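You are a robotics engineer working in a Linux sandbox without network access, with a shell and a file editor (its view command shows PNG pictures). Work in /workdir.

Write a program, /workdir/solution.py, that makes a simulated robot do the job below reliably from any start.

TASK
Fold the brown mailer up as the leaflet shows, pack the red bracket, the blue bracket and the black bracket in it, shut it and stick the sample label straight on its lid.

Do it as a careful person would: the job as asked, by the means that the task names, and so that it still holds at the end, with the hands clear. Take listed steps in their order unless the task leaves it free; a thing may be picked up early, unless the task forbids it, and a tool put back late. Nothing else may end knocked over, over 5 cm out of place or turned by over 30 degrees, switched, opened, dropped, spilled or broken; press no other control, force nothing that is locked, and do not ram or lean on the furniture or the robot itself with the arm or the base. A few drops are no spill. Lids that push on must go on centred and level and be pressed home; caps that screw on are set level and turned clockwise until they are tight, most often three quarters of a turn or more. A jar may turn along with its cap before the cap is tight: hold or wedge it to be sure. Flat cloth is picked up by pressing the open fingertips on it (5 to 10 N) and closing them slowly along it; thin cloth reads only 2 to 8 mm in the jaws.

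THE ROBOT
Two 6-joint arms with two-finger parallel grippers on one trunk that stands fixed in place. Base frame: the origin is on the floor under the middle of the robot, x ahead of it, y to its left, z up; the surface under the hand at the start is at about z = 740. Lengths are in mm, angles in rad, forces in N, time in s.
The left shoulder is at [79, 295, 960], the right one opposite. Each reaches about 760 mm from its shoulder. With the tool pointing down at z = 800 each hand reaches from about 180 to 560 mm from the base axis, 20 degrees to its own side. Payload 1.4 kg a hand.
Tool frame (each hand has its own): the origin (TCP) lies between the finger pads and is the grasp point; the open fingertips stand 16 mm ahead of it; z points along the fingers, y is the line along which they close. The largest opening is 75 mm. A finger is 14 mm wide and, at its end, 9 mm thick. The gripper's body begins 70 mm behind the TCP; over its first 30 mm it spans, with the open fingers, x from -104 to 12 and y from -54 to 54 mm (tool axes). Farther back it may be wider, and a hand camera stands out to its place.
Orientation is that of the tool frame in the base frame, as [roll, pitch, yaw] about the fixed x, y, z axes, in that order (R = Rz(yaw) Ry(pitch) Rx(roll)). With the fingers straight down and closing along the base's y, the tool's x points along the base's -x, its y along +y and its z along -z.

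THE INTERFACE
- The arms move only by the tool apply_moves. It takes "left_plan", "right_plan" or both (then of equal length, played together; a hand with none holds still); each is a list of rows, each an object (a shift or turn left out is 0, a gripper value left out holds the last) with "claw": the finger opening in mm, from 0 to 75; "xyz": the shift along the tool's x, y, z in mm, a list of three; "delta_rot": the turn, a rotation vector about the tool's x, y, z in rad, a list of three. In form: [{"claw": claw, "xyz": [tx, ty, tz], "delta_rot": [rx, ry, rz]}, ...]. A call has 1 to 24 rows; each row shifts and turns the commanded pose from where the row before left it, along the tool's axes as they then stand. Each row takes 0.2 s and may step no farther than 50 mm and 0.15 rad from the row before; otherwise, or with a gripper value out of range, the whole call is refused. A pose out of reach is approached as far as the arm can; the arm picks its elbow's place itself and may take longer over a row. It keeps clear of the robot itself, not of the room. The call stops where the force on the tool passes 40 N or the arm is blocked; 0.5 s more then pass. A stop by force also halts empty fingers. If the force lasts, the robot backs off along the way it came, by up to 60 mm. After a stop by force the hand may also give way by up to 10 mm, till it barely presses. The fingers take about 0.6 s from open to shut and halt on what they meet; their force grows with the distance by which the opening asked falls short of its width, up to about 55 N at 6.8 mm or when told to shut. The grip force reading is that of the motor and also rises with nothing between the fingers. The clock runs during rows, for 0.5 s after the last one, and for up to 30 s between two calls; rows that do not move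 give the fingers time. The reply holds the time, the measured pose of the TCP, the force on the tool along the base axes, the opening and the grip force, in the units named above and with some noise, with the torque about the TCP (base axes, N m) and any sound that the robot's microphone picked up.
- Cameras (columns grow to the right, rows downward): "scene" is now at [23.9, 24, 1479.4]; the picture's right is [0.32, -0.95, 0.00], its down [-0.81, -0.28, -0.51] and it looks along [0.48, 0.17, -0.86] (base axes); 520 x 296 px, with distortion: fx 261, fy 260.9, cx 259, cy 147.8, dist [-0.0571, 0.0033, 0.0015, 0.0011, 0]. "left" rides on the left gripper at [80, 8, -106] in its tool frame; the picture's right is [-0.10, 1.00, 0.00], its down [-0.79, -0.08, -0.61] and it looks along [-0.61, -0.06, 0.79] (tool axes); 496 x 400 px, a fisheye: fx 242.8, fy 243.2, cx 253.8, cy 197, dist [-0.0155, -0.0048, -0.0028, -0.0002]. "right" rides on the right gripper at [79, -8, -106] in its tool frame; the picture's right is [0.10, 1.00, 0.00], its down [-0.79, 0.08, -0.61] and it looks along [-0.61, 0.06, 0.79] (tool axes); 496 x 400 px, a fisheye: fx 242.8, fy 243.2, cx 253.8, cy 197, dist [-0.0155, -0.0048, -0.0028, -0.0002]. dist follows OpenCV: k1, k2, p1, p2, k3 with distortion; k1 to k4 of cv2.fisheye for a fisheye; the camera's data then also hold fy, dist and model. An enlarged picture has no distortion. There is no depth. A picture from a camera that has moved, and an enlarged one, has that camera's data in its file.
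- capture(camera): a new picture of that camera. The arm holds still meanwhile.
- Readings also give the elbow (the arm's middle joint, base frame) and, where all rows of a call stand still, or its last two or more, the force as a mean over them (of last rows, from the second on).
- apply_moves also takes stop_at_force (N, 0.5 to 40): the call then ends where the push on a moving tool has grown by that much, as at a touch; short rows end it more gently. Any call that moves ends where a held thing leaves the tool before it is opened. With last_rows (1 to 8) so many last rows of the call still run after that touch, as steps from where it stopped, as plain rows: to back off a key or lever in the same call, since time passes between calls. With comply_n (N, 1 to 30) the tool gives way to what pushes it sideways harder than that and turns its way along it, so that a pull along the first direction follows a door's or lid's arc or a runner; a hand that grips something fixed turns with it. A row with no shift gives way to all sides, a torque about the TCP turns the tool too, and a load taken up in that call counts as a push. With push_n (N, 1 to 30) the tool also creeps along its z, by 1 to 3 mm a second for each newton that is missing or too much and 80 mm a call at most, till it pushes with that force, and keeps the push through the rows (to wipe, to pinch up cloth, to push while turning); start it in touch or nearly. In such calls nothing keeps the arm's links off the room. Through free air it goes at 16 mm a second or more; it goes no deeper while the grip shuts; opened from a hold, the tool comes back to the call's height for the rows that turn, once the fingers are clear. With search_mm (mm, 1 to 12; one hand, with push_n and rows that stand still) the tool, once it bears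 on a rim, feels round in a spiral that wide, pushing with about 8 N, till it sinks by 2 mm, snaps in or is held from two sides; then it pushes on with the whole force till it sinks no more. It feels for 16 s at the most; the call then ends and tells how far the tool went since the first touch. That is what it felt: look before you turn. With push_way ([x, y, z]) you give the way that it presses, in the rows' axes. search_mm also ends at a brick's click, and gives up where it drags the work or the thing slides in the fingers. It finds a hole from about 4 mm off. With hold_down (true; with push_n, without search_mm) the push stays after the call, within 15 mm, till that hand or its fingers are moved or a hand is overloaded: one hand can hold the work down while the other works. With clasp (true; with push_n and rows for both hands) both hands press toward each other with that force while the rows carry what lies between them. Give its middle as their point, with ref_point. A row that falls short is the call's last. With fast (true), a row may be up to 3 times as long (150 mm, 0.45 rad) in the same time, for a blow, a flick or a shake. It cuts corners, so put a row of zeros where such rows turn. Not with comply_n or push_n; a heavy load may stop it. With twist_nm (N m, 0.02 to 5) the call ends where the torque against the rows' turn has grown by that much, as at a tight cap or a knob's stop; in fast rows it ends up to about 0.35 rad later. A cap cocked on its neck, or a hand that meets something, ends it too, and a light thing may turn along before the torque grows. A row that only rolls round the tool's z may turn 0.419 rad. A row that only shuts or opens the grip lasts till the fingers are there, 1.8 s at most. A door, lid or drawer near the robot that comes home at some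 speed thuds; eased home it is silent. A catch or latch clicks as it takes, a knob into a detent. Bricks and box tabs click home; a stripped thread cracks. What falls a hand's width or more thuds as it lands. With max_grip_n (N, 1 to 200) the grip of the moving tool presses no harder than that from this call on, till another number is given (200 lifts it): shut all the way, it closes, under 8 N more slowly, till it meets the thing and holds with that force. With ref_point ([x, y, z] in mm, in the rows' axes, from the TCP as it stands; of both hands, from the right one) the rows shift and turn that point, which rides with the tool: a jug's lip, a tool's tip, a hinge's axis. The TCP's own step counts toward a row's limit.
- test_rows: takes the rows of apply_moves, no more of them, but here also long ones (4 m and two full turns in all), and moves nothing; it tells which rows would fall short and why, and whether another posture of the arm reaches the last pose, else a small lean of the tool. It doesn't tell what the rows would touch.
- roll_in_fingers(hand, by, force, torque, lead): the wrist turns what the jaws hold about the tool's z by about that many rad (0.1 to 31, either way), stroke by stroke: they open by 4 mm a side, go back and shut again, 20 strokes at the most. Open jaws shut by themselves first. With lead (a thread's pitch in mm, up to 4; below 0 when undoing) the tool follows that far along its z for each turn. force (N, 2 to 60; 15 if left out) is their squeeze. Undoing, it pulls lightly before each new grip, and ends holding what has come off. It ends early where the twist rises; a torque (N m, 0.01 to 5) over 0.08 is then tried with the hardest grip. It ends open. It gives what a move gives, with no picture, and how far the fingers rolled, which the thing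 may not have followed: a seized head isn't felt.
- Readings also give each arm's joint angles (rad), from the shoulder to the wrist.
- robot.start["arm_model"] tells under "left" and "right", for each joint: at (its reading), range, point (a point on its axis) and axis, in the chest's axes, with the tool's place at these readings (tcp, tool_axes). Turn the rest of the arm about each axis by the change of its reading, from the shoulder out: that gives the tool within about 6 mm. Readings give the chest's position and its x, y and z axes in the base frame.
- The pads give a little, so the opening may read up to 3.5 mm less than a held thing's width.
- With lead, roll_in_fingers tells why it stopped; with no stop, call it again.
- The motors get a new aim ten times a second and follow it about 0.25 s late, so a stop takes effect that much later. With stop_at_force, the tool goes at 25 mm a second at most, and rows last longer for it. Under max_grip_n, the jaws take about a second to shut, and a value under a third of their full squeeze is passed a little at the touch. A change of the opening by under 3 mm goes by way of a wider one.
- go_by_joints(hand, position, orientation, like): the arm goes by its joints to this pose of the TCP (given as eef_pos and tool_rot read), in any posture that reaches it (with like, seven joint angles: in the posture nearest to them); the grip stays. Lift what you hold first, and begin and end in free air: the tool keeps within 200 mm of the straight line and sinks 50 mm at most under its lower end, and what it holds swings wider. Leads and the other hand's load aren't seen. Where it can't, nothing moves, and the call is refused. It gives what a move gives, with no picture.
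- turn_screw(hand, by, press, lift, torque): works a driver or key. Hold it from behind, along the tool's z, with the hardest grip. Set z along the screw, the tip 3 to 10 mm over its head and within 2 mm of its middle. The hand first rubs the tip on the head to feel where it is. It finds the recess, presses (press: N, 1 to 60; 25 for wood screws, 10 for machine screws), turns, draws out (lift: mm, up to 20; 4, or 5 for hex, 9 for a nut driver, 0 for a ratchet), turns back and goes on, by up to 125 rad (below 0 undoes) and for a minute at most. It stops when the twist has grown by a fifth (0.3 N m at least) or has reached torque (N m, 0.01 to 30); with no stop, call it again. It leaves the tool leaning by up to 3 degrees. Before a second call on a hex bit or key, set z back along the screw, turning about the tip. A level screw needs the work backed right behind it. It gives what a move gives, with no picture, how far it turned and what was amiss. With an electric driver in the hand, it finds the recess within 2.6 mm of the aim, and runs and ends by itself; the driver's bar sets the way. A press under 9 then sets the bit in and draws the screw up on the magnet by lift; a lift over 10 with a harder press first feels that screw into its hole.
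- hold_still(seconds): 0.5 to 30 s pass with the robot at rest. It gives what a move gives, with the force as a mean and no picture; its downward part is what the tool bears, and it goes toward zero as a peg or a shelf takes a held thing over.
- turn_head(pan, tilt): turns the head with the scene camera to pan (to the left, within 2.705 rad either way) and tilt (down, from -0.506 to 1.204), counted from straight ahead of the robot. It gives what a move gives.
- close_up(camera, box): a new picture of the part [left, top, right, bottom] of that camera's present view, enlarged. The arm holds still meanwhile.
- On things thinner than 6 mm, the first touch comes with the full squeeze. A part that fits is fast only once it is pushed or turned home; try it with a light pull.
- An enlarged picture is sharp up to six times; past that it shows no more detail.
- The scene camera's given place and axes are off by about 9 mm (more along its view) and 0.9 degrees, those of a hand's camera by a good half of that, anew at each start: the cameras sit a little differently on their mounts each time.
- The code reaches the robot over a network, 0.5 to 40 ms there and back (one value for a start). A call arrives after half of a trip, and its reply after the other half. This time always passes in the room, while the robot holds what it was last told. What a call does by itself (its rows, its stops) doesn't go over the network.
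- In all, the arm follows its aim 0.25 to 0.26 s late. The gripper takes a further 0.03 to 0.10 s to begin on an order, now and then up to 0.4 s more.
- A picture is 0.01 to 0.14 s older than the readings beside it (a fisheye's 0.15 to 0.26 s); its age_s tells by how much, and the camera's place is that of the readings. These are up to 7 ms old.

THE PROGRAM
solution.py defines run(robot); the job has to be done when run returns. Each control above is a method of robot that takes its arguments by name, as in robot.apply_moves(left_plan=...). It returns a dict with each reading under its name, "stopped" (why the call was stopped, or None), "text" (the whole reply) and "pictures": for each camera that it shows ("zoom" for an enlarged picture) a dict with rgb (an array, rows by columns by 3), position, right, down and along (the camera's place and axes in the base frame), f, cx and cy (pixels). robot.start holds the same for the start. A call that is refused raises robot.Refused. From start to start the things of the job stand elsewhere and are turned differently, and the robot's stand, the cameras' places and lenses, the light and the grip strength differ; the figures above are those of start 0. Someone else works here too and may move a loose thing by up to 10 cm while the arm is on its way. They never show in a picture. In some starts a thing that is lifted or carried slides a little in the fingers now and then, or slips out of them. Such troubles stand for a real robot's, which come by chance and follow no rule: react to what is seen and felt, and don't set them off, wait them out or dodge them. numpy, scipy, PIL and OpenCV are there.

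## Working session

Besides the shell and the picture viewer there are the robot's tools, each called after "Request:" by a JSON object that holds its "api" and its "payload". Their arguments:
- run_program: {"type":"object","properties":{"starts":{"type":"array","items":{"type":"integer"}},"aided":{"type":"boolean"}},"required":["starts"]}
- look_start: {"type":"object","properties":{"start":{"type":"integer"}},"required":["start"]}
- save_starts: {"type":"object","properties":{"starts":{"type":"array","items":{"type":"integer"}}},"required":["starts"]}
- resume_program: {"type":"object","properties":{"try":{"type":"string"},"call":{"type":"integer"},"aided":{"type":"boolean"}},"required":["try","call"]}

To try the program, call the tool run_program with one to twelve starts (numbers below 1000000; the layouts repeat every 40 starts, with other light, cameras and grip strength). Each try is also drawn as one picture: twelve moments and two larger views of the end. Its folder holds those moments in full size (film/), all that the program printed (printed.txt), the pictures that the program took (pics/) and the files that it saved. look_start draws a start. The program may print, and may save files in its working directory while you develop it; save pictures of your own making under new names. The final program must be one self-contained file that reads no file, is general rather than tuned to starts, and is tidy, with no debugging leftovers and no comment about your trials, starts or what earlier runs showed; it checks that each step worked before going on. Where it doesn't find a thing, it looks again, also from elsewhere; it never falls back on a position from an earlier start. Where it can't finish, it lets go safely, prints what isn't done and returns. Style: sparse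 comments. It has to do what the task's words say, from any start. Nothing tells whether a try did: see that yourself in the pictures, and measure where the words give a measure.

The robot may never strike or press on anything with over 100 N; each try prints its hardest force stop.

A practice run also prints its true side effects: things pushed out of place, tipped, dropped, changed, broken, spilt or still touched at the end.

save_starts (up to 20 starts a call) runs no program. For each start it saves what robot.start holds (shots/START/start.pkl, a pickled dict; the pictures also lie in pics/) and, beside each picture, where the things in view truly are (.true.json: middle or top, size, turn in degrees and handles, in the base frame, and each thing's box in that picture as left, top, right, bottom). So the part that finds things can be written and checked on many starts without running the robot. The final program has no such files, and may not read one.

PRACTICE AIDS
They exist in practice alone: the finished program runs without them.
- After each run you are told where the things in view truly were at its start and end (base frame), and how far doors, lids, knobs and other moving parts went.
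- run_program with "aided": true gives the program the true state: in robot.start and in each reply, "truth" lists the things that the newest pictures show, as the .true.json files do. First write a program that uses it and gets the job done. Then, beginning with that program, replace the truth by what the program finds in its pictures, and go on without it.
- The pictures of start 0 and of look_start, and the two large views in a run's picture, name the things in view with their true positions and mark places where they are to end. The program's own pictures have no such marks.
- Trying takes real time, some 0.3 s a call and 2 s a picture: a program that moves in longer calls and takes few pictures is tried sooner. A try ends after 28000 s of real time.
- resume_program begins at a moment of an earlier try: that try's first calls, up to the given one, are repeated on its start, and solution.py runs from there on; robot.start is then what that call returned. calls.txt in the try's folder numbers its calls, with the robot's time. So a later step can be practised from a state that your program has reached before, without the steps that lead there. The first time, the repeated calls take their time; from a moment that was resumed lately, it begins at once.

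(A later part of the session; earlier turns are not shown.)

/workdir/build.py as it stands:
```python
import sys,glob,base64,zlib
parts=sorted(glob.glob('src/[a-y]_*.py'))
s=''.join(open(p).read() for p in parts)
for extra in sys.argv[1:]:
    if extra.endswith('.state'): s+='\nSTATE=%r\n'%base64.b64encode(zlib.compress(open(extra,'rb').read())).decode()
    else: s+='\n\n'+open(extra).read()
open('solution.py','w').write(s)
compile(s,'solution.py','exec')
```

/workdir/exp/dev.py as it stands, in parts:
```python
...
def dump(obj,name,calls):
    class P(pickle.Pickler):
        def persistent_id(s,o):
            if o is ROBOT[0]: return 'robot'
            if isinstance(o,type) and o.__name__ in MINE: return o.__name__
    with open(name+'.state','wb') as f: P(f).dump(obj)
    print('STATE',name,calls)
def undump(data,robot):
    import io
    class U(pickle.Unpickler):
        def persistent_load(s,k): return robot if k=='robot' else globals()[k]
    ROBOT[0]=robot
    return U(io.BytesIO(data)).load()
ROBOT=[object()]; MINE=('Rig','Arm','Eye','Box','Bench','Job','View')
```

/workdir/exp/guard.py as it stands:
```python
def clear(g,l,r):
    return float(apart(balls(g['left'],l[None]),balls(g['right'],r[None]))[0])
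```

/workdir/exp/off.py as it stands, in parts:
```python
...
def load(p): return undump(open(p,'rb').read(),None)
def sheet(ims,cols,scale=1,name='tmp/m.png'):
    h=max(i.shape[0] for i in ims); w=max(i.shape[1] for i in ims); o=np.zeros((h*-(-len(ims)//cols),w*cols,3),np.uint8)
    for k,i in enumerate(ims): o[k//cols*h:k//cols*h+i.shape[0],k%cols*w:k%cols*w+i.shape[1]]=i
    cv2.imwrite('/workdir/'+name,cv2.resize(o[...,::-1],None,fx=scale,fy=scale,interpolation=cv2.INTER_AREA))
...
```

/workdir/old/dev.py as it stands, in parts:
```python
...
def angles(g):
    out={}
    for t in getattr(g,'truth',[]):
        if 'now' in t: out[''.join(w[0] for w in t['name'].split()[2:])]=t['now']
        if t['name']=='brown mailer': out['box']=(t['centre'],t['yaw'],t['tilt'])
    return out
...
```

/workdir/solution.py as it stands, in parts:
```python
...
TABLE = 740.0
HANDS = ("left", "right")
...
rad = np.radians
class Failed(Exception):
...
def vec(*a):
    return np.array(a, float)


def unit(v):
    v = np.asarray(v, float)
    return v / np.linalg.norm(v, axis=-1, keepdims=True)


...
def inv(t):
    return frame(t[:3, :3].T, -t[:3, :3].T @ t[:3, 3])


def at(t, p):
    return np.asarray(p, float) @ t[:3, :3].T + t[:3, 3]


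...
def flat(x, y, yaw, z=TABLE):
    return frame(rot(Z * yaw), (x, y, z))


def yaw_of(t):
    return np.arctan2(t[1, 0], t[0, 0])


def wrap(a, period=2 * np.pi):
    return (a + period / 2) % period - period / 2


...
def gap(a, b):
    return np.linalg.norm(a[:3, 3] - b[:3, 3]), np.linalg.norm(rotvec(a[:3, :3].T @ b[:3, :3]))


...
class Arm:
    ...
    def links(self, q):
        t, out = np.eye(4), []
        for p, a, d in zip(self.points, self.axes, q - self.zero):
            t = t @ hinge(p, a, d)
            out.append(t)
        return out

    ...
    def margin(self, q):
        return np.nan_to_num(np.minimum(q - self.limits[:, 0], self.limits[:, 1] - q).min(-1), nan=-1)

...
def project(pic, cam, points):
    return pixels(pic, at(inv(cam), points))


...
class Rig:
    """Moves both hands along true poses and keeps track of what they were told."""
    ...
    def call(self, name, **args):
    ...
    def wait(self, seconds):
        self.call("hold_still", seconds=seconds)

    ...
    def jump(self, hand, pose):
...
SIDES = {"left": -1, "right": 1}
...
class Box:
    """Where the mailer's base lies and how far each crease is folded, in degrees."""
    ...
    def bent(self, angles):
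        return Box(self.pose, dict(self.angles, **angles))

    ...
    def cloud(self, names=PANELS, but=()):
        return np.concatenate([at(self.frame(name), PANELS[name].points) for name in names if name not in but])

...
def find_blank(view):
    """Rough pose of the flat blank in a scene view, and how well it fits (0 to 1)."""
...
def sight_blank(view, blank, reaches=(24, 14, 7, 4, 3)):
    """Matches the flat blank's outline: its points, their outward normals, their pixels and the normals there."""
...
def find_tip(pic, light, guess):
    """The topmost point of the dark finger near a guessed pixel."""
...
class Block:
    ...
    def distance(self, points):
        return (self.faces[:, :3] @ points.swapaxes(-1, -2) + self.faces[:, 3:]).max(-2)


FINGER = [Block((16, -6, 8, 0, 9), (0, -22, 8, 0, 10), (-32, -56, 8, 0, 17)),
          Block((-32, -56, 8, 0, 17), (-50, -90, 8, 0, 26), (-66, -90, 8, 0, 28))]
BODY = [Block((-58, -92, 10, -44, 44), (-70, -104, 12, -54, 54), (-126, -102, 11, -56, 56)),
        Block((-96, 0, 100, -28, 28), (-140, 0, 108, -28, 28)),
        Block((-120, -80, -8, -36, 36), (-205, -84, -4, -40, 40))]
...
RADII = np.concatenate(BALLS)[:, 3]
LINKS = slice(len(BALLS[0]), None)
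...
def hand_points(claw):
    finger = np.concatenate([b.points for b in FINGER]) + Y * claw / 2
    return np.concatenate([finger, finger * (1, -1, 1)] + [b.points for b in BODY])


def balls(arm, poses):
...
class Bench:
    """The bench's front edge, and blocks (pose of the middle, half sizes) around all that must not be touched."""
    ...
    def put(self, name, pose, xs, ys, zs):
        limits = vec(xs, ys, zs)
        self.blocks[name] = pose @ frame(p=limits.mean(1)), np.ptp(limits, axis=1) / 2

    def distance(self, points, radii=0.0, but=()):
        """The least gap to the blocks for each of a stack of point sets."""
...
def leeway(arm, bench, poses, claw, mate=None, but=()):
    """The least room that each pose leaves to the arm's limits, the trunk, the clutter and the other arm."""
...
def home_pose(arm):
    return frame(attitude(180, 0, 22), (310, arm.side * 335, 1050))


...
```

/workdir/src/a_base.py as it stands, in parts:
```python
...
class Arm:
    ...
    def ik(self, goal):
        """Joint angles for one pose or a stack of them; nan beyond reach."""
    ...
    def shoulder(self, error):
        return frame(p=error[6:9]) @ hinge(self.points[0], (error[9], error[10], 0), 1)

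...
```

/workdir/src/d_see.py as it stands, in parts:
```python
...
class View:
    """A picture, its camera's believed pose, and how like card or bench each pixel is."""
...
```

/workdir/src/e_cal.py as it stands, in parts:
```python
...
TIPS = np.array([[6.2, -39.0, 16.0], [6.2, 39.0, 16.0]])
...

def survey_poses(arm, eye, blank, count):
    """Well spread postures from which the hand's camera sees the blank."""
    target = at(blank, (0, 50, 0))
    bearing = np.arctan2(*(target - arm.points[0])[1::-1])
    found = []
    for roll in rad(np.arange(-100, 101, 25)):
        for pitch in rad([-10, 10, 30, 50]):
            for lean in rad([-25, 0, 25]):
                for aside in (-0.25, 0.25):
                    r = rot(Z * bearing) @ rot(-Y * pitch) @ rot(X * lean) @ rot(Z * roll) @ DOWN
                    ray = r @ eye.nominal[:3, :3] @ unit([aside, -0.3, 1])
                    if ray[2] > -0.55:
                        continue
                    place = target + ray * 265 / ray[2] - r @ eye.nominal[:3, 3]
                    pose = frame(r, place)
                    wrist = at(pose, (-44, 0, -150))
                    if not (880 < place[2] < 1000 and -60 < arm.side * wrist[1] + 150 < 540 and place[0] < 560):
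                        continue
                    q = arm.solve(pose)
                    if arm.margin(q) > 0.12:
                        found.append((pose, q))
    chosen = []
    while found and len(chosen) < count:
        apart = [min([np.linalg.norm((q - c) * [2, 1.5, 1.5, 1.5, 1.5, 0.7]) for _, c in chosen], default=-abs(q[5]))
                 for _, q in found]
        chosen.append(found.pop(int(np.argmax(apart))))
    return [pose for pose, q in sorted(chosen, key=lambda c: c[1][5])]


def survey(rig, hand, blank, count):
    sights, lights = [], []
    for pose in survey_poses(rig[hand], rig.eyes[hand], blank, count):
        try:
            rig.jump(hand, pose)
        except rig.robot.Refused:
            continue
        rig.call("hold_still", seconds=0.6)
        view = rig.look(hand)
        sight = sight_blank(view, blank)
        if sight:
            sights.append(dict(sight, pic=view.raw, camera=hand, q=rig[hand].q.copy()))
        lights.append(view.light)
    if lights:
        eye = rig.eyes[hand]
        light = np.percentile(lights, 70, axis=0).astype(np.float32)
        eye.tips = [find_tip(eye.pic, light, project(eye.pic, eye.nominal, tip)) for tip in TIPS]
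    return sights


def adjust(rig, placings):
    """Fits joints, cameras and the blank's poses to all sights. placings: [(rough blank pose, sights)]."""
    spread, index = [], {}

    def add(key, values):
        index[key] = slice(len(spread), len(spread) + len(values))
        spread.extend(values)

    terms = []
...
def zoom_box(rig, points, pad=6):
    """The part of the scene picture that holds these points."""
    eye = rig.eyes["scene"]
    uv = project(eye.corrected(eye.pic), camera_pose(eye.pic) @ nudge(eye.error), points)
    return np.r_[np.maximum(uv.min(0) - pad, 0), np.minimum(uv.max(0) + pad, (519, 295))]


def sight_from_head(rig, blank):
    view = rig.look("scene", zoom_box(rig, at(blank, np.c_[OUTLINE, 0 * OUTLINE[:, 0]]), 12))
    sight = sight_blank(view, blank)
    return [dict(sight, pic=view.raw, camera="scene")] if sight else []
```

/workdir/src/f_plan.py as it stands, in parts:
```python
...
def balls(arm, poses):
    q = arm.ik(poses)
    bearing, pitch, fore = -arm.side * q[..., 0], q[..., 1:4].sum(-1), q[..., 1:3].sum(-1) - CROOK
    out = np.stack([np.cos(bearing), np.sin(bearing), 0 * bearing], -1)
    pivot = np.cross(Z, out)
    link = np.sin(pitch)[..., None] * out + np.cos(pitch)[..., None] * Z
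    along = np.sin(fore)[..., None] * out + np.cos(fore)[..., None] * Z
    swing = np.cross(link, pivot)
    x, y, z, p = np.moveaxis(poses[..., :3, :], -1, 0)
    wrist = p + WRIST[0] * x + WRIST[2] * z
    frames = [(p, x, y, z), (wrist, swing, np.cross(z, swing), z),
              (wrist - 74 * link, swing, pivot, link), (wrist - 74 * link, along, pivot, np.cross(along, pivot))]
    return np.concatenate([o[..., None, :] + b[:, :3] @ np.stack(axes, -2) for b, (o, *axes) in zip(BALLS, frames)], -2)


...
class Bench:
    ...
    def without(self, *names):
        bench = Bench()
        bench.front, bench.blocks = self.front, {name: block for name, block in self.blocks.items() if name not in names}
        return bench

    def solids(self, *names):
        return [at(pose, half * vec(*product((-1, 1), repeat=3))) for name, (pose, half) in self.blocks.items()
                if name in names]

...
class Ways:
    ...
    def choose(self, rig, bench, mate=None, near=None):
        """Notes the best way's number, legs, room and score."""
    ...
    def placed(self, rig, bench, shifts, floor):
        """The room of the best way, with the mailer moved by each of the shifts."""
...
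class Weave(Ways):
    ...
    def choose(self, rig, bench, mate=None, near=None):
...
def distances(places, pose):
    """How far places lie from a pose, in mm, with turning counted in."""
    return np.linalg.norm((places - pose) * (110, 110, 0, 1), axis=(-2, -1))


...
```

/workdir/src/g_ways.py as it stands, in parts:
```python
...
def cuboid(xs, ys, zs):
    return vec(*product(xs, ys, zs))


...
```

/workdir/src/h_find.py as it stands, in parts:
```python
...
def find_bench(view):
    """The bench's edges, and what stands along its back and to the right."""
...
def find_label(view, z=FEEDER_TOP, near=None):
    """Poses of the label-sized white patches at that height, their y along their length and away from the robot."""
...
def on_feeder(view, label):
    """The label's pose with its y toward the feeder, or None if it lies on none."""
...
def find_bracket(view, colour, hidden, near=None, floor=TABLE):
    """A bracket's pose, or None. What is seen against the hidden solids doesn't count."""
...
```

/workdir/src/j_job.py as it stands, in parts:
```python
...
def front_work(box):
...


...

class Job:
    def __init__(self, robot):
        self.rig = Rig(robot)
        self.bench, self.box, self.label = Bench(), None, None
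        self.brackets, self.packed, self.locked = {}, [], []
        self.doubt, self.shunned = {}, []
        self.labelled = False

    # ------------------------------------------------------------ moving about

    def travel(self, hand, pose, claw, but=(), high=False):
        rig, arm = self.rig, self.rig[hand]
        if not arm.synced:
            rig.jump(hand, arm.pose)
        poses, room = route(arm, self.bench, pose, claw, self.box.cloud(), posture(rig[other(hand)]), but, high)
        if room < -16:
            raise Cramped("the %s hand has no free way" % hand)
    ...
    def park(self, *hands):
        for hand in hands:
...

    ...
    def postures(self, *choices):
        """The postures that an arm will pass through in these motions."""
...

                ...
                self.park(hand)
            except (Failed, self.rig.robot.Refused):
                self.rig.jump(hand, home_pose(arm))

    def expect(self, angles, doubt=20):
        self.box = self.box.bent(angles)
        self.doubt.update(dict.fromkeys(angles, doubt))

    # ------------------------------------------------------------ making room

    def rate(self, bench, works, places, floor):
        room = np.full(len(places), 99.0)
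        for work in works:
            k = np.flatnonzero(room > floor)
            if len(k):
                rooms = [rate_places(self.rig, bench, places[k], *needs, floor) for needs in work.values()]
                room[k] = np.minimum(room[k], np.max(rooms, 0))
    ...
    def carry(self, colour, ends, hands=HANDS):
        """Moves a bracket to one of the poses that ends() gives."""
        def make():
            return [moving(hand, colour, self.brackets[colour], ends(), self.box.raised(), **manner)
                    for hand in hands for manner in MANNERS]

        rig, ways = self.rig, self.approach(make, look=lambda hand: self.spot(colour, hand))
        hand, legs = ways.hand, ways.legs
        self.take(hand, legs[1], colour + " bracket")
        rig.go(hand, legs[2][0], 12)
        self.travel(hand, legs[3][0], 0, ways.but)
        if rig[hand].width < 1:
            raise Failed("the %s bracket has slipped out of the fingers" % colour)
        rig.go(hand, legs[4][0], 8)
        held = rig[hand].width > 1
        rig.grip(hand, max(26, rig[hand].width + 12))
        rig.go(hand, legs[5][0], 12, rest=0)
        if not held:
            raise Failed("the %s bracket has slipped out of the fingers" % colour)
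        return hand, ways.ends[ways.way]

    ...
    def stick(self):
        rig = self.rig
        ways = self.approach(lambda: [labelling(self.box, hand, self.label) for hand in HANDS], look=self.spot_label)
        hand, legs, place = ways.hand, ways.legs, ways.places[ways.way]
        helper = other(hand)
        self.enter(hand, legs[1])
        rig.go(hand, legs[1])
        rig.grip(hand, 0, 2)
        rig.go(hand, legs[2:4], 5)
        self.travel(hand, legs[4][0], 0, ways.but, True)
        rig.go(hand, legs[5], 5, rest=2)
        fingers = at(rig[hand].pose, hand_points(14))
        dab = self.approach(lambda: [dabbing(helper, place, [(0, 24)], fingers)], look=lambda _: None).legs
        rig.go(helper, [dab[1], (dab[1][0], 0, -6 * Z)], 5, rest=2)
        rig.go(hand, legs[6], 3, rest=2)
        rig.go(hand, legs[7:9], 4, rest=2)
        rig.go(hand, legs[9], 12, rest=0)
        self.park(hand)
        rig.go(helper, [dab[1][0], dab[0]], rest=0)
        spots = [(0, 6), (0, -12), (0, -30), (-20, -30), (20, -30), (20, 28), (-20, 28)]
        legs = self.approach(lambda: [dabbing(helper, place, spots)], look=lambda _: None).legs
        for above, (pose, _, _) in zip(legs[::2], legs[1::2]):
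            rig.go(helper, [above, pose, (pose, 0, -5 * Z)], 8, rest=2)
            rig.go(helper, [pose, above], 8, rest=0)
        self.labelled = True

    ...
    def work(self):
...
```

```bash
cd /workdir && cat > src/i_watch.py <<'E'


# ---------------------------------------------------------------- keeping track of things

def finger_solids(arm):
    return [at(arm.pose, (block.corners + Y * arm.width / 2) * (1, s, 1)) for block in FINGER for s in (1, -1)]


def arm_solids(arm):
    """Convex pieces that together cover an arm."""
    joints = [at(link, p) for link, p in zip(arm.links(arm.q), arm.points)]
    ball = unit(vec(*[p for p in product((-1, 0, 1), repeat=3) if any(p)]))
    centres = balls(arm, arm.pose)[LINKS]
    limbs = [np.r_[a + ball * 50, b + ball * 45] for a, b in zip(joints[1:3], joints[2:4])]
    return (finger_solids(arm) + [at(arm.pose, block.corners) for block in BODY] + limbs
            + [c + ball * (r + 3) for c, r in zip(centres, RADII[LINKS]) if np.isfinite(c).all()])


class Watch:
    """What is known of the things on the bench."""

    def __init__(self, robot):
        self.rig = Rig(robot)
        self.bench, self.box, self.label = Bench(), None, None
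        self.brackets, self.doubt = {}, {}

    def look(self, camera, points=None, pad=8):
        """A view, and the parts of the robot that stand in it."""
        view = self.rig.look(camera, None if points is None or camera != "scene" else zoom_box(self.rig, points, pad))
        view.robot = [solid for hand, arm in self.rig.arms.items()
                      for solid in (finger_solids(arm) if hand == camera else arm_solids(arm))]
        return view

    def expect(self, angles, doubt=20):
        self.box = self.box.bent(angles)
        self.doubt.update(dict.fromkeys(angles, doubt))

    def place_bracket(self, colour, pose):
        self.bench = self.bench.without(colour)
        self.brackets.pop(colour, None)
        if pose is not None:
            self.brackets[colour] = pose
            self.bench.put(colour, pose, (-12, 12), (-33, 33), (0, 36))

    def place_label(self, pose):
        self.label = pose
        self.bench.put("feeder", pose, *FEEDER)
        self.bench.put("label", pose, (-32, 32), (-42, 40), (-8, 8))

    def sight_bracket(self, colour, camera, near=None):
        view = self.look(camera, None if near is None else near + cuboid((-130, 130), (-130, 130), [0]), 0)
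        return find_bracket(view, colour, view.robot + self.bench.solids("tray", "fixtures", "feeder"), near)

    def spot(self, colour, *cameras):
        """Finds a bracket anew: from the cameras given, else anywhere with the head's."""
        for camera in cameras:
            pose = self.sight_bracket(colour, camera, self.brackets[colour][:3, 3])
            if pose is not None:
                return self.place_bracket(colour, pose)
        rough = self.sight_bracket(colour, "scene")
        if rough is None:
            raise Failed("the %s bracket isn't to be seen" % colour)
        pose = self.sight_bracket(colour, "scene", rough[:3, 3])
        self.place_bracket(colour, rough if pose is None else pose)

    def sight_label(self, camera, near=None):
        view = self.look(camera, None if near is None else near + cuboid((-130, 130), (-130, 130), [0]), 0)
        found = [on_feeder(view, pose) for pose in find_label(view, near=near)]
        return next((pose for pose in found if pose is not None), None)

    def spot_label(self, *cameras):
        for camera in cameras:
            pose = self.sight_label(camera, self.label[:3, 3])
            if pose is not None:
                return self.place_label(pose)
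        rough = self.sight_label("scene")
        if rough is None:
            raise Failed("the label isn't to be seen on its feeder")
        pose = self.sight_label("scene", rough[:3, 3])
        self.place_label(rough if pose is None else pose)

    def views(self, hand):
        return [self.look(camera, self.box.cloud()) for camera in ("scene", *([hand] if hand else HANDS))]

    def observe(self, hand=None):
        pass
E
python3 - <<'E'
s=open('/workdir/src/j_job.py').read()
old=s[s.index('class Job:'):s.index('    # ------------------------------------------------------------ moving about')]
s=s.replace(old,'''class Job(Watch):
    def __init__(self, robot):
        super().__init__(robot)
        self.packed, self.locked, self.shunned, self.labelled = [], [], [], False

''')
old=s[s.index('    def expect(self'):s.index('    # ------------------------------------------------------------ making room')]
s=s.replace(old,'''    # ------------------------------------------------------------ getting ready

    def survey(self, hand, count=9):
        """Sights of the flat blank from a hand's camera in many postures. Also notes where it sees its fingertips."""
        rig, eye, sights, lights = self.rig, self.rig.eyes[hand], [], []
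        for pose in survey_poses(rig[hand], eye, self.bench, self.box.pose, count):
            try:
                self.travel(hand, pose, 75)
            except Failed:
                continue
            rig.wait(0.6)
            view = rig.look(hand)
            sight = sight_blank(view, self.box.pose)
            if sight:
                sights.append(dict(sight, pic=view.raw, camera=hand, q=rig[hand].q.copy()))
            lights.append(view.light)
        self.park(hand)
        if lights:
            light = np.percentile(lights, 70, axis=0).astype(np.float32)
            eye.tips = [find_tip(eye.pic, light, project(eye.pic, eye.nominal, tip)) for tip in TIPS]
        return sights

    def get_ready(self):
        """Finds everything, and learns how the arms and cameras truly sit by looking at the flat blank."""
        rig = self.rig
        rig.call("turn_head", pan=0.1, tilt=1.035)
        for hand in HANDS:
            rig.jump(hand, home_pose(rig[hand]))
        view = rig.look("scene")
        rig.eyes["scene"].pic = {k: v for k, v in view.raw.items() if k != "rgb"}
        self.bench, placings, hands = find_bench(view), [], list(HANDS)
        self.spot_label()
        for _ in range(5):
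            self.box = Box(find_blank(rig.look("scene"))[0])
            before = sight_from_head(rig, self.box.pose)
            sights = self.survey(hands[0])
            after = sight_from_head(rig, self.box.pose)
            if before and after and len(sights) > 4 and gap(before[0]["cam"], after[0]["cam"])[0] < 12:
                if placings and distances(self.box.pose, placings[-1][0]) < 12:
                    placings[-1][1].extend(sights)
                else:
                    placings.append((self.box.pose, before + sights))
                hands.pop(0)
            if not hands:
                break
        else:
            raise Failed("the flat mailer isn't to be seen well")
        self.box = Box(adjust(rig, placings)[0][-1])
        self.bench = find_bench(rig.look("scene"))
        self.spot_label()
        for colour in BRACKETS:
            self.spot(colour)

''')
s=s.replace('look=lambda hand: self.spot(colour, hand))','look=lambda hand: self.spot(colour, hand, "scene"))')
s=s.replace('for hand in HANDS], look=self.spot_label)','for hand in HANDS],\n                             look=lambda hand: self.spot_label(hand, "scene"))')
open('/workdir/src/j_job.py','w').write(s)
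s=open('/workdir/src/e_cal.py').read()
old=s[s.index('def survey(rig'):s.index('def adjust')]
s=s.replace(old,'')
s=s.replace('def survey_poses(arm, eye, blank, count):','def survey_poses(arm, eye, bench, blank, count):')
s=s.replace('if arm.margin(q) > 0.12:','if arm.margin(q) > 0.12 and bench.distance(at(pose, hand_points(75))[None])[0] > 45 \\\n                            and leeway(arm, bench, pose[None], 75)[0] > 12:')
open('/workdir/src/e_cal.py','w').write(s)
E
cat > exp/aid.py <<'E'
NAMES={'front wall':'front','back wall':'back','lid':'lid','tuck':'tuck','tuck flap':'tuck','lid tuck':'tuck'}
for _s in SIDES: NAMES.update({_s+' outer wall':_s+' outer',_s+' wall top':_s+' top',_s+' inner wall':_s+' inner',_s+' front ear':_s+' front ear',_s+' back ear':_s+' back ear',_s+' lid wing':_s+' wing'})
MINE=MINE+('Watch',)
def pz(T): return '(%.0f %.0f %.0f)'%(*T[:2,3],np.degrees(yaw_of(T)))
def sh(n): return ''.join(w[0] for w in n.split()) if ' ' in n else n
def tpose(t,z=TABLE): return flat(*t['centre'][:2],rad(t['yaw']),z)
_look=Watch.look
def _look2(self,camera,points=None,pad=8):
    v=_look(self,camera,points,pad); v.truth=getattr(self.rig,'truth',[]); v.arms={h:(a.pose,a.q.copy(),a.width) for h,a in self.rig.arms.items()}
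    return v
Watch.look=_look2
def record(self,kind,views,**more):
    out=[dict(png=cv2.imencode('.png',v.pic['rgb'][...,::-1])[1].tobytes(),pic={k:x for k,x in v.pic.items() if k!='rgb'},cam=v.cam,camera=v.camera,tone=self.rig.eyes[v.camera].tone,robot=v.robot,truth=v.truth) for v in views]
    with open('obs.pkl','ab') as f: pickle.dump(dict(kind=kind,call=self.rig.ncalls,views=out,blocks=dict(self.bench.blocks),front=self.bench.front,gauge=getattr(self,'gauge',None),locked=list(self.locked),packed=list(self.packed),step=getattr(self,'step',''),**more),f)
def true_box(self,views):
    ang=dict(getattr(self,'true',self.box).angles); pose=None; tilt=0; seen=set()
    for v in views:
        for t in v.truth:
            n=t['name'].replace('brown mailer ','')
            if 'now' in t and n in NAMES: ang[NAMES[n]]=t['now']; seen.add(NAMES[n])
            if t['name']=='brown mailer': pose=tpose(t); tilt=t['tilt']
    if pose is None: pose=self.box.pose
    else:
        if not hasattr(self,'gauge'): self.gauge=self.box.pose@inv(pose); print('gauge',at(self.gauge,pose[:3,3])-pose[:3,3],np.degrees(yaw_of(self.gauge)).round(1))
        pose=self.gauge@pose
    for n in ang:
        if n not in seen and self.doubt.get(n,0)>6: ang[n]=self.box.angles[n]
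    b=Box(pose,ang); b.tilt=tilt; b.seen=seen
    return b
def told(self,old,new,hand):
    d=distances(new.pose,old.pose); s=' '.join('%s=%.0f'%(sh(k),v) for k,v in new.angles.items() if abs(v-getattr(self,'said',{}).get(k,0))>2.5)
    self.said=dict(getattr(self,'said',{}),**{k:v for k,v in new.angles.items() if abs(v-getattr(self,'said',{}).get(k,0))>2.5})
    if s or d>4: print('   #%d'%self.rig.ncalls,(pz(new.pose)+' d%.0f'%d if d>4 else ''),'tilt%d'%new.tilt if new.tilt>2 else '',s)
def _observe(self,hand=None):
    views=self.views(hand); b=true_box(self,views)
    record(self,'box',views,hand=hand,prior=(self.box.pose,dict(self.box.angles),dict(self.doubt)),true=(b.pose,b.angles,b.seen,b.tilt))
    told(self,self.box,b,hand); self.true=b; self.box=Box(b.pose,b.angles); self.doubt={}
if not globals().get('UNAIDED'): Watch.observe=_observe
_approach=Job.approach
def _approach2(self,make,mate=None,look=None):
    import traceback
    w=_approach(self,make,mate,look); f=traceback.extract_stack()[-2].name
    if w.room<4: print('   %s %s room %.0f'%(f,w.hand,w.room))
    return w
Job.approach=_approach2
_fp=Job.find_place
def _fp2(self,works,wishes=()):
    t=time.time(); p=_fp(self,works,wishes)
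    print('   place',pz(p) if distances(p,self.box.pose)>1 else 'stay','%.0f'%self.rate(self.bench,works,p[None],-12)[0],['%.0f'%self.rate(self.bench,[w],p[None],-12)[0] for w in wishes],'%.0fs'%(time.time()-t)); return p
Job.find_place=_fp2
_pending=Job.pending
def _pending2(self):
    what,step=_pending(self); self.step=step.__name__ if step else 'end'; self.nstep=getattr(self,'nstep',0)+1
    self.rig.last=None; so=sys.stdout; sys.stdout=io.StringIO(); dump(self,'s%d'%self.rig.ncalls,0); sys.stdout=so
    print('%s #%d %.0fs'%(self.step,self.rig.ncalls,time.time()-T0))
    if self.step in STOP or self.nfail>=MAXFAIL: raise SystemExit
    return what,step
Job.pending=_pending2
_wd=Job.withdraw; Job.nfail=0
def _wd2(self):
    self.nfail+=1; print('   withdraw #%d'%self.rig.ncalls); self.rig.look('scene',zoom_box(self.rig,self.box.cloud(),30)); _wd(self)
Job.withdraw=_wd2
for _n in ('sight_bracket','sight_label'):
    def _w(self,*a,_f=getattr(Watch,_n),_n=_n):
        seen=[]; self.look=lambda *b: (seen.append(Watch.look(self,*b)),seen[-1])[1]
        try: p=_f(self,*a)
        finally: del self.look
        record(self,_n,seen,args=a,found=p)
        name=a[0]+' bracket' if _n=='sight_bracket' else 'sample label'; t=[t for t in seen[0].truth if t['name']==name]
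        if p is None: print('   no',name,'in',seen[0].camera)
        elif t and hasattr(self,'gauge'):
            e=inv(self.gauge@tpose(t[0],p[2,3]))@p; a=np.degrees(wrap(yaw_of(e),np.pi))
            if np.abs(e[:2,3]).max()>5 or abs(a)>10: print('   %s in %s off'%(name,seen[0].camera),e[:2,3].round(),a.round())
        return p
    setattr(Watch,_n,_w)
import sys,io
STOP=globals().get('STOP',()); MAXFAIL=globals().get('MAXFAIL',2)
def run(robot):
    global T0; T0=time.time()
    try:
        if 'STATE' in globals():
            job=undump(zlib.decompress(base64.b64decode(STATE)),robot); job.nfail=0
            if 'prepare' in globals(): prepare(job)
        else:
            ROBOT[0]=robot; job=Job(robot); job.get_ready(); job.observe()
        job.work()
    except SystemExit: pass
    except Failed as e: print('GAVE UP',e)
E
echo "STOP=('close_side',)" > tmp/cfg.py; python3 build.py exp/dev.py tmp/cfg.py exp/aid.py; wc -l solution.py
```

```text
2563 solution.py
```

Request:
{"api": "run_program", "payload": {"starts": [6,2,12], "aided": true}}

```text
start 6: the program crashed; ended at 375 s after 227 calls; force stops 0; side effects: none; picture: runs/115_start6/film.png
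truly, at the start (base frame, mm): brown mailer middle [451.0, 53.0, 741.0], turned -86.0 degrees; red bracket middle [473.0, -246.0, 758.0], turned -1.0 degrees; brown mailer inside top [455.0, 53.0, 743.0], turned -86.0 degrees; blue bracket middle [364.0, -201.0, 758.0], turned 106.0 degrees; black bracket middle [401.0, -269.0, 758.0], turned -48.0 degrees; sample label middle [614.0, -165.0, 815.0], turned -74.0 degrees; brown mailer front wall middle [367.0, 46.0, 741.0], turned to 0.0 degrees (shut 90.0, open 0.0); brown mailer right front ear middle [376.0, -68.0, 741.0], turned to -0.0 degrees (shut 90.0, open 0.0); brown mailer right inner wall middle [466.0, -134.0, 741.0], turned to 0.0 degrees (shut 90.0, open 0.0); brown mailer left front ear middle [359.0, 161.0, 741.0], turned to -0.0 degrees (shut 90.0, open 0.0); pallet bracket middle [420.0, -373.0, 762.0], turned -93.0 degrees; brown mailer right wall top middle [463.0, -102.0, 741.0], turned to 0.0 degrees (shut 90.0, open 0.0); brown mailer right outer wall middle [461.0, -70.0, 741.0], turned to -0.0 degrees (shut 90.0, open 0.0); pallet bracket middle [420.0, -427.0, 762.0], turned -90.0 degrees; brown mailer left outer wall middle [442.0, 175.0, 741.0], turned to -0.0 degrees (shut 90.0, open 0.0); pallet bracket middle [520.0, -373.0, 762.0], turned -88.0 degrees
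truly, at the end (base frame, mm): brown mailer middle [429.0, 162.0, 742.0], turned -122.0 degrees; red bracket middle [473.0, -246.0, 758.0], turned -1.0 degrees; brown mailer inside top [432.0, 160.0, 743.0], turned -122.0 degrees; blue bracket middle [364.0, -201.0, 758.0], turned 106.0 degrees; black bracket middle [401.0, -269.0, 758.0], turned -48.0 degrees; sample label middle [614.0, -165.0, 815.0], turned -74.0 degrees; brown mailer right outer wall middle [364.0, 58.0, 742.0], turned to 0.1 degrees (shut 90.0, open 0.0); brown mailer right back ear middle [440.0, 20.0, 742.0], turned to 0.2 degrees (shut 90.0, open 0.0); brown mailer right wall top middle [347.0, 31.0, 742.0], turned to -0.1 degrees (shut 90.0, open 0.0); brown mailer back wall middle [502.0, 117.0, 741.0], turned to 0.0 degrees (shut 90.0, open 0.0); brown mailer right front ear middle [305.0, 104.0, 762.0], turned to -0.0 degrees (shut 90.0, open 0.0); brown mailer front wall middle [365.0, 202.0, 763.0], turned to 48.1 degrees (shut 90.0, open 0.0); brown mailer right inner wall middle [330.0, 4.0, 742.0], turned to -0.0 degrees (shut 90.0, open 0.0); brown mailer right lid wing middle [519.0, -16.0, 742.0], turned to 0.1 degrees (shut 90.0, open 0.0); brown mailer lid middle [573.0, 73.0, 742.0], turned to 0.0 degrees (shut 90.0, open 0.0); brown mailer left outer wall middle [494.0, 266.0, 742.0], turned to 0.2 degrees (shut 90.0, open 0.0)
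truly, parts that move: brown mailer front wall turns from 90 (shut) to 0 (open) degrees: 0 at the start, 0 to 85.4 on the way, 48.1 at the end; brown mailer right front ear turns from 90 (shut) to 0 (open) degrees: -0 at the start, -0 to -0 on the way, -0 at the end; brown mailer right inner wall turns from 90 (shut) to 0 (open) degrees: 0 at the start, 0 to 0 on the way, -0 at the end; brown mailer left front ear turns from 90 (shut) to 0 (open) degrees: -0 at the start, -0 to -0 on the way, 0 at the end; brown mailer right wall top turns from 90 (shut) to 0 (open) degrees: 0 at the start, -0.1 to 0 on the way, -0.1 at the end; brown mailer right outer wall turns from 90 (shut) to 0 (open) degrees: -0 at the start, -0 to 0.3 on the way, 0.1 at the end; brown mailer left outer wall turns from 90 (shut) to 0 (open) degrees: -0 at the start, -0 to 0.8 on the way, 0.2 at the end; brown mailer right back ear turns from 90 (shut) to 0 (open) degrees: 0 at the start, 0 to 0.2 on the way, 0.2 at the end
 236s
   place (400 180 -120) nan ['14'] 3s
   #188 (431 163 -122) d35  front=48
set_front #191 272s
   place stay nan [] 70s
While trying to set the front wall upright: the work won't lie still
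   withdraw #204
set_front #211 378s
   place stay nan [] 86s
While trying to set the front wall upright: the work won't lie still
   withdraw #224
Traceback (most recent call last):
  File "solution.py", line 2435, in work
    step()
    ~~~~^^
  File "solution.py", line 2138, in set_front
    self.pin(lambda: wall_pin(self.box, other(hand)), self.postures(sweeping(self.box, hand)), 14)
    ~~~~~~~~^^^^^^^^^^^^^^^^^^^^^^^^^^^^^^^^^^^^^^^^^^^^^^^^^^^^^^^^^^^^^^^^^^^^^^^^^^^^^^^^^^^^^^
  File "solution.py", line 1926, in pin
    ways = self.approach(lambda: [make()], mate)
  File "solution.py", line 2517, in _approach2
    w=_approach(self,make,mate,look); f=traceback.extract_stack()[-2].name
  File "solution.py", line 1908, in approach
    raise Failed("the work won't lie still")
<run_path>.Failed: the work won't lie still

During handling of the above exception, another exception occurred:

Traceback (most recent call last):
  File "solution.py", line 2561, in run
    job.work()
    ~~~~~~~~^^
  File "solution.py", line 2442, in work
    self.withdraw()
    ~~~~~~~~~~~~~^^
  File "solution.py", line 2536, in _wd2
    self.nfail+=1; print('   withdraw #%d'%self.rig.ncalls); self.rig.look('scene',zoom_box(self.rig,self.box.cloud(),30)); _wd(self)
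                                                                                                                            ~~~^^^^^^
  File "solution.py", line 1950, in withdraw
    self.park(hand)
    ~~~~~~~~~^^^^^^
  File "solution.py", line 1881, in park
    self.travel(hand, home_pose(arm), arm.claw)
    ~~~~~~~~~~~^^^^^^^^^^^^^^^^^^^^^^^^^^^^^^^^
  File "solution.py", line 1871, in travel
    poses, room = route(arm, self.bench, pose, claw, self.box.cloud(), posture(rig[other(hand)]), but, high)
                  ~~~~~^^^^^^^^^^^^^^^^^^^^^^^^^^^^^^^^^^^^^^^^^^^^^^^^^^^^^^^^^^^^^^^^^^^^^^^^^^^^^^^^^^^^^
  File "solution.py", line 1130, in route
    return [arm.truly(q) for q in best[1][:-1]] + [goal], best[0]
                                  ~~~~~~~^^^^^
TypeError: 'NoneType' object is not subscriptable

start 2: the program ran to its end; ended at 203 s after 155 calls; force stops 2, the hardest at 40 N; side effects: none; picture: runs/115_start2/film.png
truly, at the start (base frame, mm): brown mailer middle [447.0, 358.0, 741.0], turned -94.0 degrees; red bracket middle [392.0, -94.0, 758.0], turned -6.0 degrees; brown mailer inside top [451.0, 358.0, 743.0], turned -94.0 degrees; blue bracket middle [465.0, 75.0, 758.0], turned -50.0 degrees; black bracket middle [352.0, 83.0, 758.0], turned 161.0 degrees; sample label middle [627.0, 105.0, 815.0], turned -123.0 degrees; brown mailer right front ear middle [356.0, 249.0, 741.0], turned to -0.0 degrees (shut 90.0, open 0.0); brown mailer front wall middle [362.0, 363.0, 741.0], turned to 0.0 degrees (shut 90.0, open 0.0); brown mailer right outer wall middle [439.0, 236.0, 741.0], turned to -0.0 degrees (shut 90.0, open 0.0); brown mailer right wall top middle [437.0, 203.0, 741.0], turned to 0.0 degrees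 (shut 90.0, open 0.0); brown mailer right inner wall middle [435.0, 172.0, 741.0], turned to 0.0 degrees (shut 90.0, open 0.0); brown mailer left front ear middle [371.0, 478.0, 741.0], turned to -0.0 degrees (shut 90.0, open 0.0); pallet bracket middle [420.0, -223.0, 762.0], turned -93.0 degrees; brown mailer right back ear middle [524.0, 238.0, 741.0], turned to 0.0 degrees (shut 90.0, open 0.0); brown mailer left outer wall middle [455.0, 480.0, 741.0], turned to -0.0 degrees (shut 90.0, open 0.0); brown mailer back wall middle [533.0, 352.0, 741.0], turned to -0.0 degrees (shut 90.0, open 0.0)
truly, at the end (base frame, mm): brown mailer middle [450.0, 358.0, 742.0], turned -94.0 degrees; red bracket middle [392.0, -94.0, 758.0], turned -6.0 degrees; brown mailer inside top [454.0, 357.0, 743.0], turned -94.0 degrees; blue bracket middle [465.0, 75.0, 758.0], turned -50.0 degrees; black bracket middle [352.0, 83.0, 758.0], turned 161.0 degrees; sample label middle [627.0, 105.0, 815.0], turned -123.0 degrees; brown mailer front wall middle [365.0, 364.0, 748.0], turned to 13.6 degrees (shut 90.0, open 0.0); pallet bracket middle [420.0, -331.0, 762.0], turned -87.0 degrees; pallet bracket middle [420.0, -277.0, 762.0], turned -90.0 degrees; brown mailer right front ear middle [358.0, 249.0, 748.0], turned to 0.1 degrees (shut 90.0, open 0.0); pallet bracket middle [420.0, -223.0, 762.0], turned -93.0 degrees; brown mailer left front ear middle [375.0, 478.0, 748.0], turned to 0.0 degrees (shut 90.0, open 0.0); shallow bracket tray middle [470.0, -277.0, 747.0], turned -90.0 degrees; brown mailer right outer wall middle [441.0, 235.0, 742.0], turned to 0.1 degrees (shut 90.0, open 0.0); pallet bracket middle [520.0, -331.0, 762.0], turned -89.0 degrees; brown mailer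 right wall top middle [438.0, 203.0, 742.0], turned to 0.0 degrees (shut 90.0, open 0.0)
truly, parts that move: brown mailer right front ear turns from 90 (shut) to 0 (open) degrees: -0 at the start, -0 to 0.1 on the way, 0.1 at the end; brown mailer front wall turns from 90 (shut) to 0 (open) degrees: 0 at the start, 0 to 31.2 on the way, 13.6 at the end; brown mailer right outer wall turns from 90 (shut) to 0 (open) degrees: -0 at the start, -0 to 0.2 on the way, 0.1 at the end; brown mailer right wall top turns from 90 (shut) to 0 (open) degrees: 0 at the start, 0 to 0 on the way, 0 at the end; brown mailer right inner wall turns from 90 (shut) to 0 (open) degrees: 0 at the start, 0 to 0 on the way, 0 at the end; brown mailer left front ear turns from 90 (shut) to 0 (open) degrees: -0 at the start, -0 to -0 on the way, 0 at the end; brown mailer right back ear turns from 90 (shut) to 0 (open) degrees: 0 at the start, 0 to 0 on the way, 0 at the end; brown mailer left outer wall turns from 90 (shut) to 0 (open) degrees: -0 at the start, -0 to 0.5 on the way, 0.4 at the end
gauge [ 8.63 -4.14  0.  ] -0.3
lift_front #81 118s
   #103   front=6
lift_front #103 146s
  [110] stopped in row 2 (left hand): the force on the tool passed its limit at 40 N (the readings are from after the stop)
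While trying to raise the front wall: stopped in row 2 (left hand): the force on the tool passed its limit at 40 N (the readings are from after the stop); the commanded pose is now the measured one
   withdraw #110
lift_front #118 160s
   #140   front=13
lift_front #140 187s
  [147] stopped in row 1 (left hand): the force on the tool passed its limit at 40 N (the readings are from after the stop)
While trying to raise the front wall: stopped in row 1 (left hand): the force on the tool passed its limit at 40 N (the readings are from after the stop); the commanded pose is now the measured one
   withdraw #147
lift_front #155 203s

start 12: the program ran to its end; ended at 252 s after 170 calls; force stops 0; side effects: none; picture: runs/115_start12/film.png
truly, at the start (base frame, mm): brown mailer middle [531.0, 77.0, 741.0], turned 11.0 degrees; red bracket middle [478.0, -102.0, 758.0], turned -43.0 degrees; brown mailer inside top [530.0, 81.0, 743.0], turned 11.0 degrees; blue bracket middle [538.0, -336.0, 758.0], turned 37.0 degrees; black bracket middle [399.0, -252.0, 758.0], turned 38.0 degrees; sample label middle [617.0, -220.0, 815.0], turned -89.0 degrees; brown mailer left inner wall middle [347.0, 41.0, 741.0], turned to 0.0 degrees (shut 90.0, open 0.0); brown mailer left wall top middle [379.0, 47.0, 741.0], turned to 0.0 degrees (shut 90.0, open 0.0); brown mailer left back ear middle [402.0, 138.0, 741.0], turned to 0.0 degrees (shut 90.0, open 0.0); brown mailer left outer wall middle [410.0, 54.0, 741.0], turned to -0.0 degrees (shut 90.0, open 0.0); brown mailer left front ear middle [434.0, -28.0, 741.0], turned to -0.0 degrees (shut 90.0, open 0.0); pallet bracket middle [420.0, -423.0, 762.0], turned -93.0 degrees; brown mailer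 left lid wing middle [396.0, 225.0, 741.0], turned to 0.0 degrees (shut 90.0, open 0.0); pallet bracket middle [520.0, -423.0, 762.0], turned -88.0 degrees; pallet bracket middle [420.0, -477.0, 762.0], turned -90.0 degrees; brown mailer back wall middle [514.0, 161.0, 741.0], turned to -0.0 degrees (shut 90.0, open 0.0)
truly, at the end (base frame, mm): brown mailer middle [526.0, 131.0, 742.0], turned 5.0 degrees; red bracket middle [478.0, -102.0, 758.0], turned -43.0 degrees; brown mailer inside top [526.0, 135.0, 743.0], turned 5.0 degrees; blue bracket middle [538.0, -336.0, 758.0], turned 37.0 degrees; black bracket middle [399.0, -252.0, 758.0], turned 38.0 degrees; sample label middle [617.0, -220.0, 815.0], turned -89.0 degrees; pallet bracket middle [420.0, -423.0, 762.0], turned -93.0 degrees; brown mailer left lid wing middle [410.0, 292.0, 742.0], turned to 0.2 degrees (shut 90.0, open 0.0); pallet bracket middle [420.0, -477.0, 762.0], turned -90.0 degrees; brown mailer left back ear middle [405.0, 205.0, 742.0], turned to 0.4 degrees (shut 90.0, open 0.0); pallet bracket middle [420.0, -531.0, 762.0], turned -87.0 degrees; brown mailer tuck flap middle [506.0, 380.0, 742.0], turned to 0.0 degrees (shut 90.0, open 0.0); pallet bracket middle [520.0, -423.0, 762.0], turned -88.0 degrees; brown mailer lid middle [513.0, 300.0, 742.0], turned to 0.1 degrees (shut 90.0, open 0.0); shallow bracket tray middle [470.0, -477.0, 747.0], turned -90.0 degrees; brown mailer left inner wall middle [340.0, 116.0, 742.0], turned to -0.1 degrees (shut 90.0, open 0.0)
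truly, parts that move: brown mailer left inner wall turns from 90 (shut) to 0 (open) degrees: 0 at the start, -0.1 to 0 on the way, -0.1 at the end; brown mailer left wall top turns from 90 (shut) to 0 (open) degrees: 0 at the start, -0.1 to 0 on the way, -0.1 at the end; brown mailer left back ear turns from 90 (shut) to 0 (open) degrees: 0 at the start, 0 to 0.5 on the way, 0.4 at the end; brown mailer left outer wall turns from 90 (shut) to 0 (open) degrees: -0 at the start, -0 to 0.9 on the way, 0.2 at the end; brown mailer left front ear turns from 90 (shut) to 0 (open) degrees: -0 at the start, -0 to 0.2 on the way, 0.2 at the end; brown mailer left lid wing turns from 90 (shut) to 0 (open) degrees: 0 at the start, 0 to 0.2 on the way, 0.2 at the end; brown mailer back wall turns from 90 (shut) to 0 (open) degrees: -0 at the start, -0.3 to 0.1 on the way, -0.2 at the end; brown mailer tuck flap turns from 90 (shut) to 0 (open) degrees: -0 at the start, -0 to -0 on the way, 0 at the end
gauge [-9.02  3.27  0.  ] 0.4
lift_front #80 119s
   #107 (521 87 10) d8  front=21
lift_front #107 151s
   place (440 230 -120) nan ['14'] 5s
   #110   front=10
   haul right room -1
While trying to raise the front wall: the fingers missed the front wall
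   withdraw #114
   #122 (517 100 10) d14  
lift_front #122 177s
  [148] stopped in row 3 (left hand): the held thing left the tool
   #155 (514 112 9) d13  front=32
lift_front #155 218s
   place (440 230 -120) nan ['14'] 4s
   #158   front=29
While trying to raise the front wall: the fingers missed the front wall
   withdraw #162
   #170 (517 134 5) d25  
lift_front #170 246s
```

```bash
cd /workdir && cat runs/115_start6/printed.txt | head -20; ls runs/115_start12 runs/115_start12/pics | head -60; sed -n 84,112p runs/115_start12/calls.txt | cut -c1-200
cat >> exp/off.py <<'E'
exec(open('/workdir/exp/aid.py').read().split('_look=Watch.look')[0])
def obs(run):
    out=[]
    with open('/workdir/runs/%s/obs.pkl'%run,'rb') as f:
        while True:
            try: out.append(pickle.load(f))
            except EOFError: return out
def mkview(d):
    pic=dict(d['pic'],rgb=cv2.imdecode(np.frombuffer(d['png'],np.uint8),1)[...,::-1].copy()); v=View(pic,d['cam'],d['tone']); v.robot=d['robot']; v.camera=d['camera']; v.truth=d['truth']; return v
E
cat > tmp/q3.py <<'E'
exec(open('/workdir/exp/off.py').read())
j=load('runs/115_start6/s191.state'); w=front_work(j.box)
for h,(st,needs) in w.items():
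    for n in needs: print(h,type(n).__name__,[len(s) for s in n.sample],n.placed(j.rig,j.bench,np.eye(4)[None],-12), n.choose(j.rig,j.bench).room)
print({k:(v[0][:3,3],v[1]) for k,v in j.bench.blocks.items()})
E
python3 tmp/q3.py
```

```text
gauge [2.22 0.94 0.  ] 0.3
lift_front #80 119s
   #102   front=15
lift_front #102 147s
   #105   front=12
   #125 (457 53 -85) d4  front=15
lift_front #125 176s
   #148 (462 54 -85) d5  
lift_front #148 206s
   #151   front=19
lift_front #171 236s
   place (400 180 -120) nan ['14'] 3s
   #188 (431 163 -122) d35  front=48
set_front #191 272s
   place stay nan [] 70s
While trying to set the front wall upright: the work won't lie still
   withdraw #204
set_front #211 378s
   place stay nan [] 86s
While trying to set the front wall upright: the work won't lie still
runs/115_start12:
calls.txt
film
film.png
obs.pkl
pics
printed.txt
s107.state
s122.state
s155.state
s170.state
s80.state
solution.py

runs/115_start12/pics:
000_left.json
000_left.png
000_right.json
000_right.png
000_scene.json
000_scene.png
004_scene.json
004_scene.png
005_scene.json
005_scene.png
006_zoom.json
006_zoom.png
007_scene.json
007_scene.png
008_zoom.json
008_zoom.png
012_left.json
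012_left.png
016_left.json
016_left.png
020_left.json
020_left.png
024_left.json
024_left.png
028_left.json
028_left.png
032_left.json
032_left.png
036_left.json
036_left.png
039_left.json
039_left.png
043_left.json
043_left.png
046_zoom.json
046_zoom.png
047_scene.json
047_scene.png
048_zoom.json
048_zoom.png
052_right.json
052_right.png
056_right.json
056_right.png
060_right.json
84 119.2 s capture
85 120.1 s apply_moves
86 121.7 s apply_moves
87 124.0 s apply_moves
88 125.1 s apply_moves
89 126.1 s apply_moves
90 127.2 s apply_moves
91 128.3 s apply_moves
92 129.2 s apply_moves
93 130.2 s apply_moves
94 131.1 s apply_moves
95 132.2 s apply_moves
96 133.2 s apply_moves
97 134.1 s apply_moves
98 135.0 s apply_moves
99 135.9 s apply_moves
100 142.4 s hold_still
101 143.6 s apply_moves
102 145.1 s apply_moves
103 147.3 s apply_moves
104 152.1 s apply_moves
105 152.1 s close_up
106 152.2 s capture
107 152.2 s capture
108 163.0 s apply_moves
109 163.0 s close_up
110 163.1 s capture
111 165.2 s apply_moves
112 167.1 s apply_moves
left Ways [48] [nan] nan
left Weave [48, 48, 48, 48, 48, 48, 48, 48, 48] [51.89] 10.153057098388672
right Ways [48] [99.] 27.355873107910156
right Weave [48, 48, 48, 48, 48, 48, 48, 48, 48] [38.22] 10.039348602294922
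{'left wall': (array([ 500., 1020., 1100.]), array([1000.,  480.,  500.])), 'back wall': (array([1215.,    0., 1100.]), array([ 285., 1500.,  500.])), 'leaflet 0': (array([1106. ,    9.5,  825. ]), array([394. , 223.5, 225. ])), 'leaflet 1': (array([1110. , -556.5,  825. ]), array([390. ,  53.5, 225. ])), 'tray': (array([ 475.5, -425. ,  691. ]), array([114.5,  95. ,  91. ])), 'fixtures': (array([  470. , -1017.5,   705. ]), array([180. , 482.5, 105. ])), 'feeder': (array([ 655.53, -151.91,  778.5 ]), array([60. , 60. , 38.5])), 'label': (array([ 614.19, -163.72,  815.  ]), array([32., 41.,  8.])), 'red': (array([ 473.09, -243.64,  758.  ]), array([12., 33., 18.])), 'blue': (array([ 361.81, -198.27,  758.  ]), array([12., 33., 18.])), 'black': (array([ 402.12, -263.59,  758.  ]), array([12., 33., 18.]))}
```

```bash
cd /workdir && python3 - <<'E'
s=open('src/f_plan.py').read()
s=s.replace('''    q = arm.ik(poses)
    bearing, pitch''','''    q = arm.ik(inv(arm.shoulder(arm.error)) @ poses)
    bearing, pitch''')
open('src/f_plan.py','w').write(s)
E
cat > tmp/v.py <<'E'
exec(open('/workdir/exp/off.py').read())
import sys
run=sys.argv[1]; cols=int(sys.argv[2]); scale=float(sys.argv[3]); ims=[]
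O=obs(run)
for a in sys.argv[4:]:
    c,_,cams=a.partition(':')
    o=min(O,key=lambda o:abs(o['call']-int(c)))
    for d in o['views']:
        if not cams or d['camera'][0] in cams:
            im=mkview(d).pic['rgb']; f=min(1,520/im.shape[1],400/im.shape[0]); im=cv2.resize(im,None,fx=f,fy=f,interpolation=cv2.INTER_AREA); cv2.putText(im,str(o['call']),(4,16),0,0.6,(255,0,0),2); ims.append(im)
sheet(ims,cols,scale)
E
python3 tmp/v.py 115_start12 3 0.9 107:s 110 122:s 158
```

```text
(no output)
```

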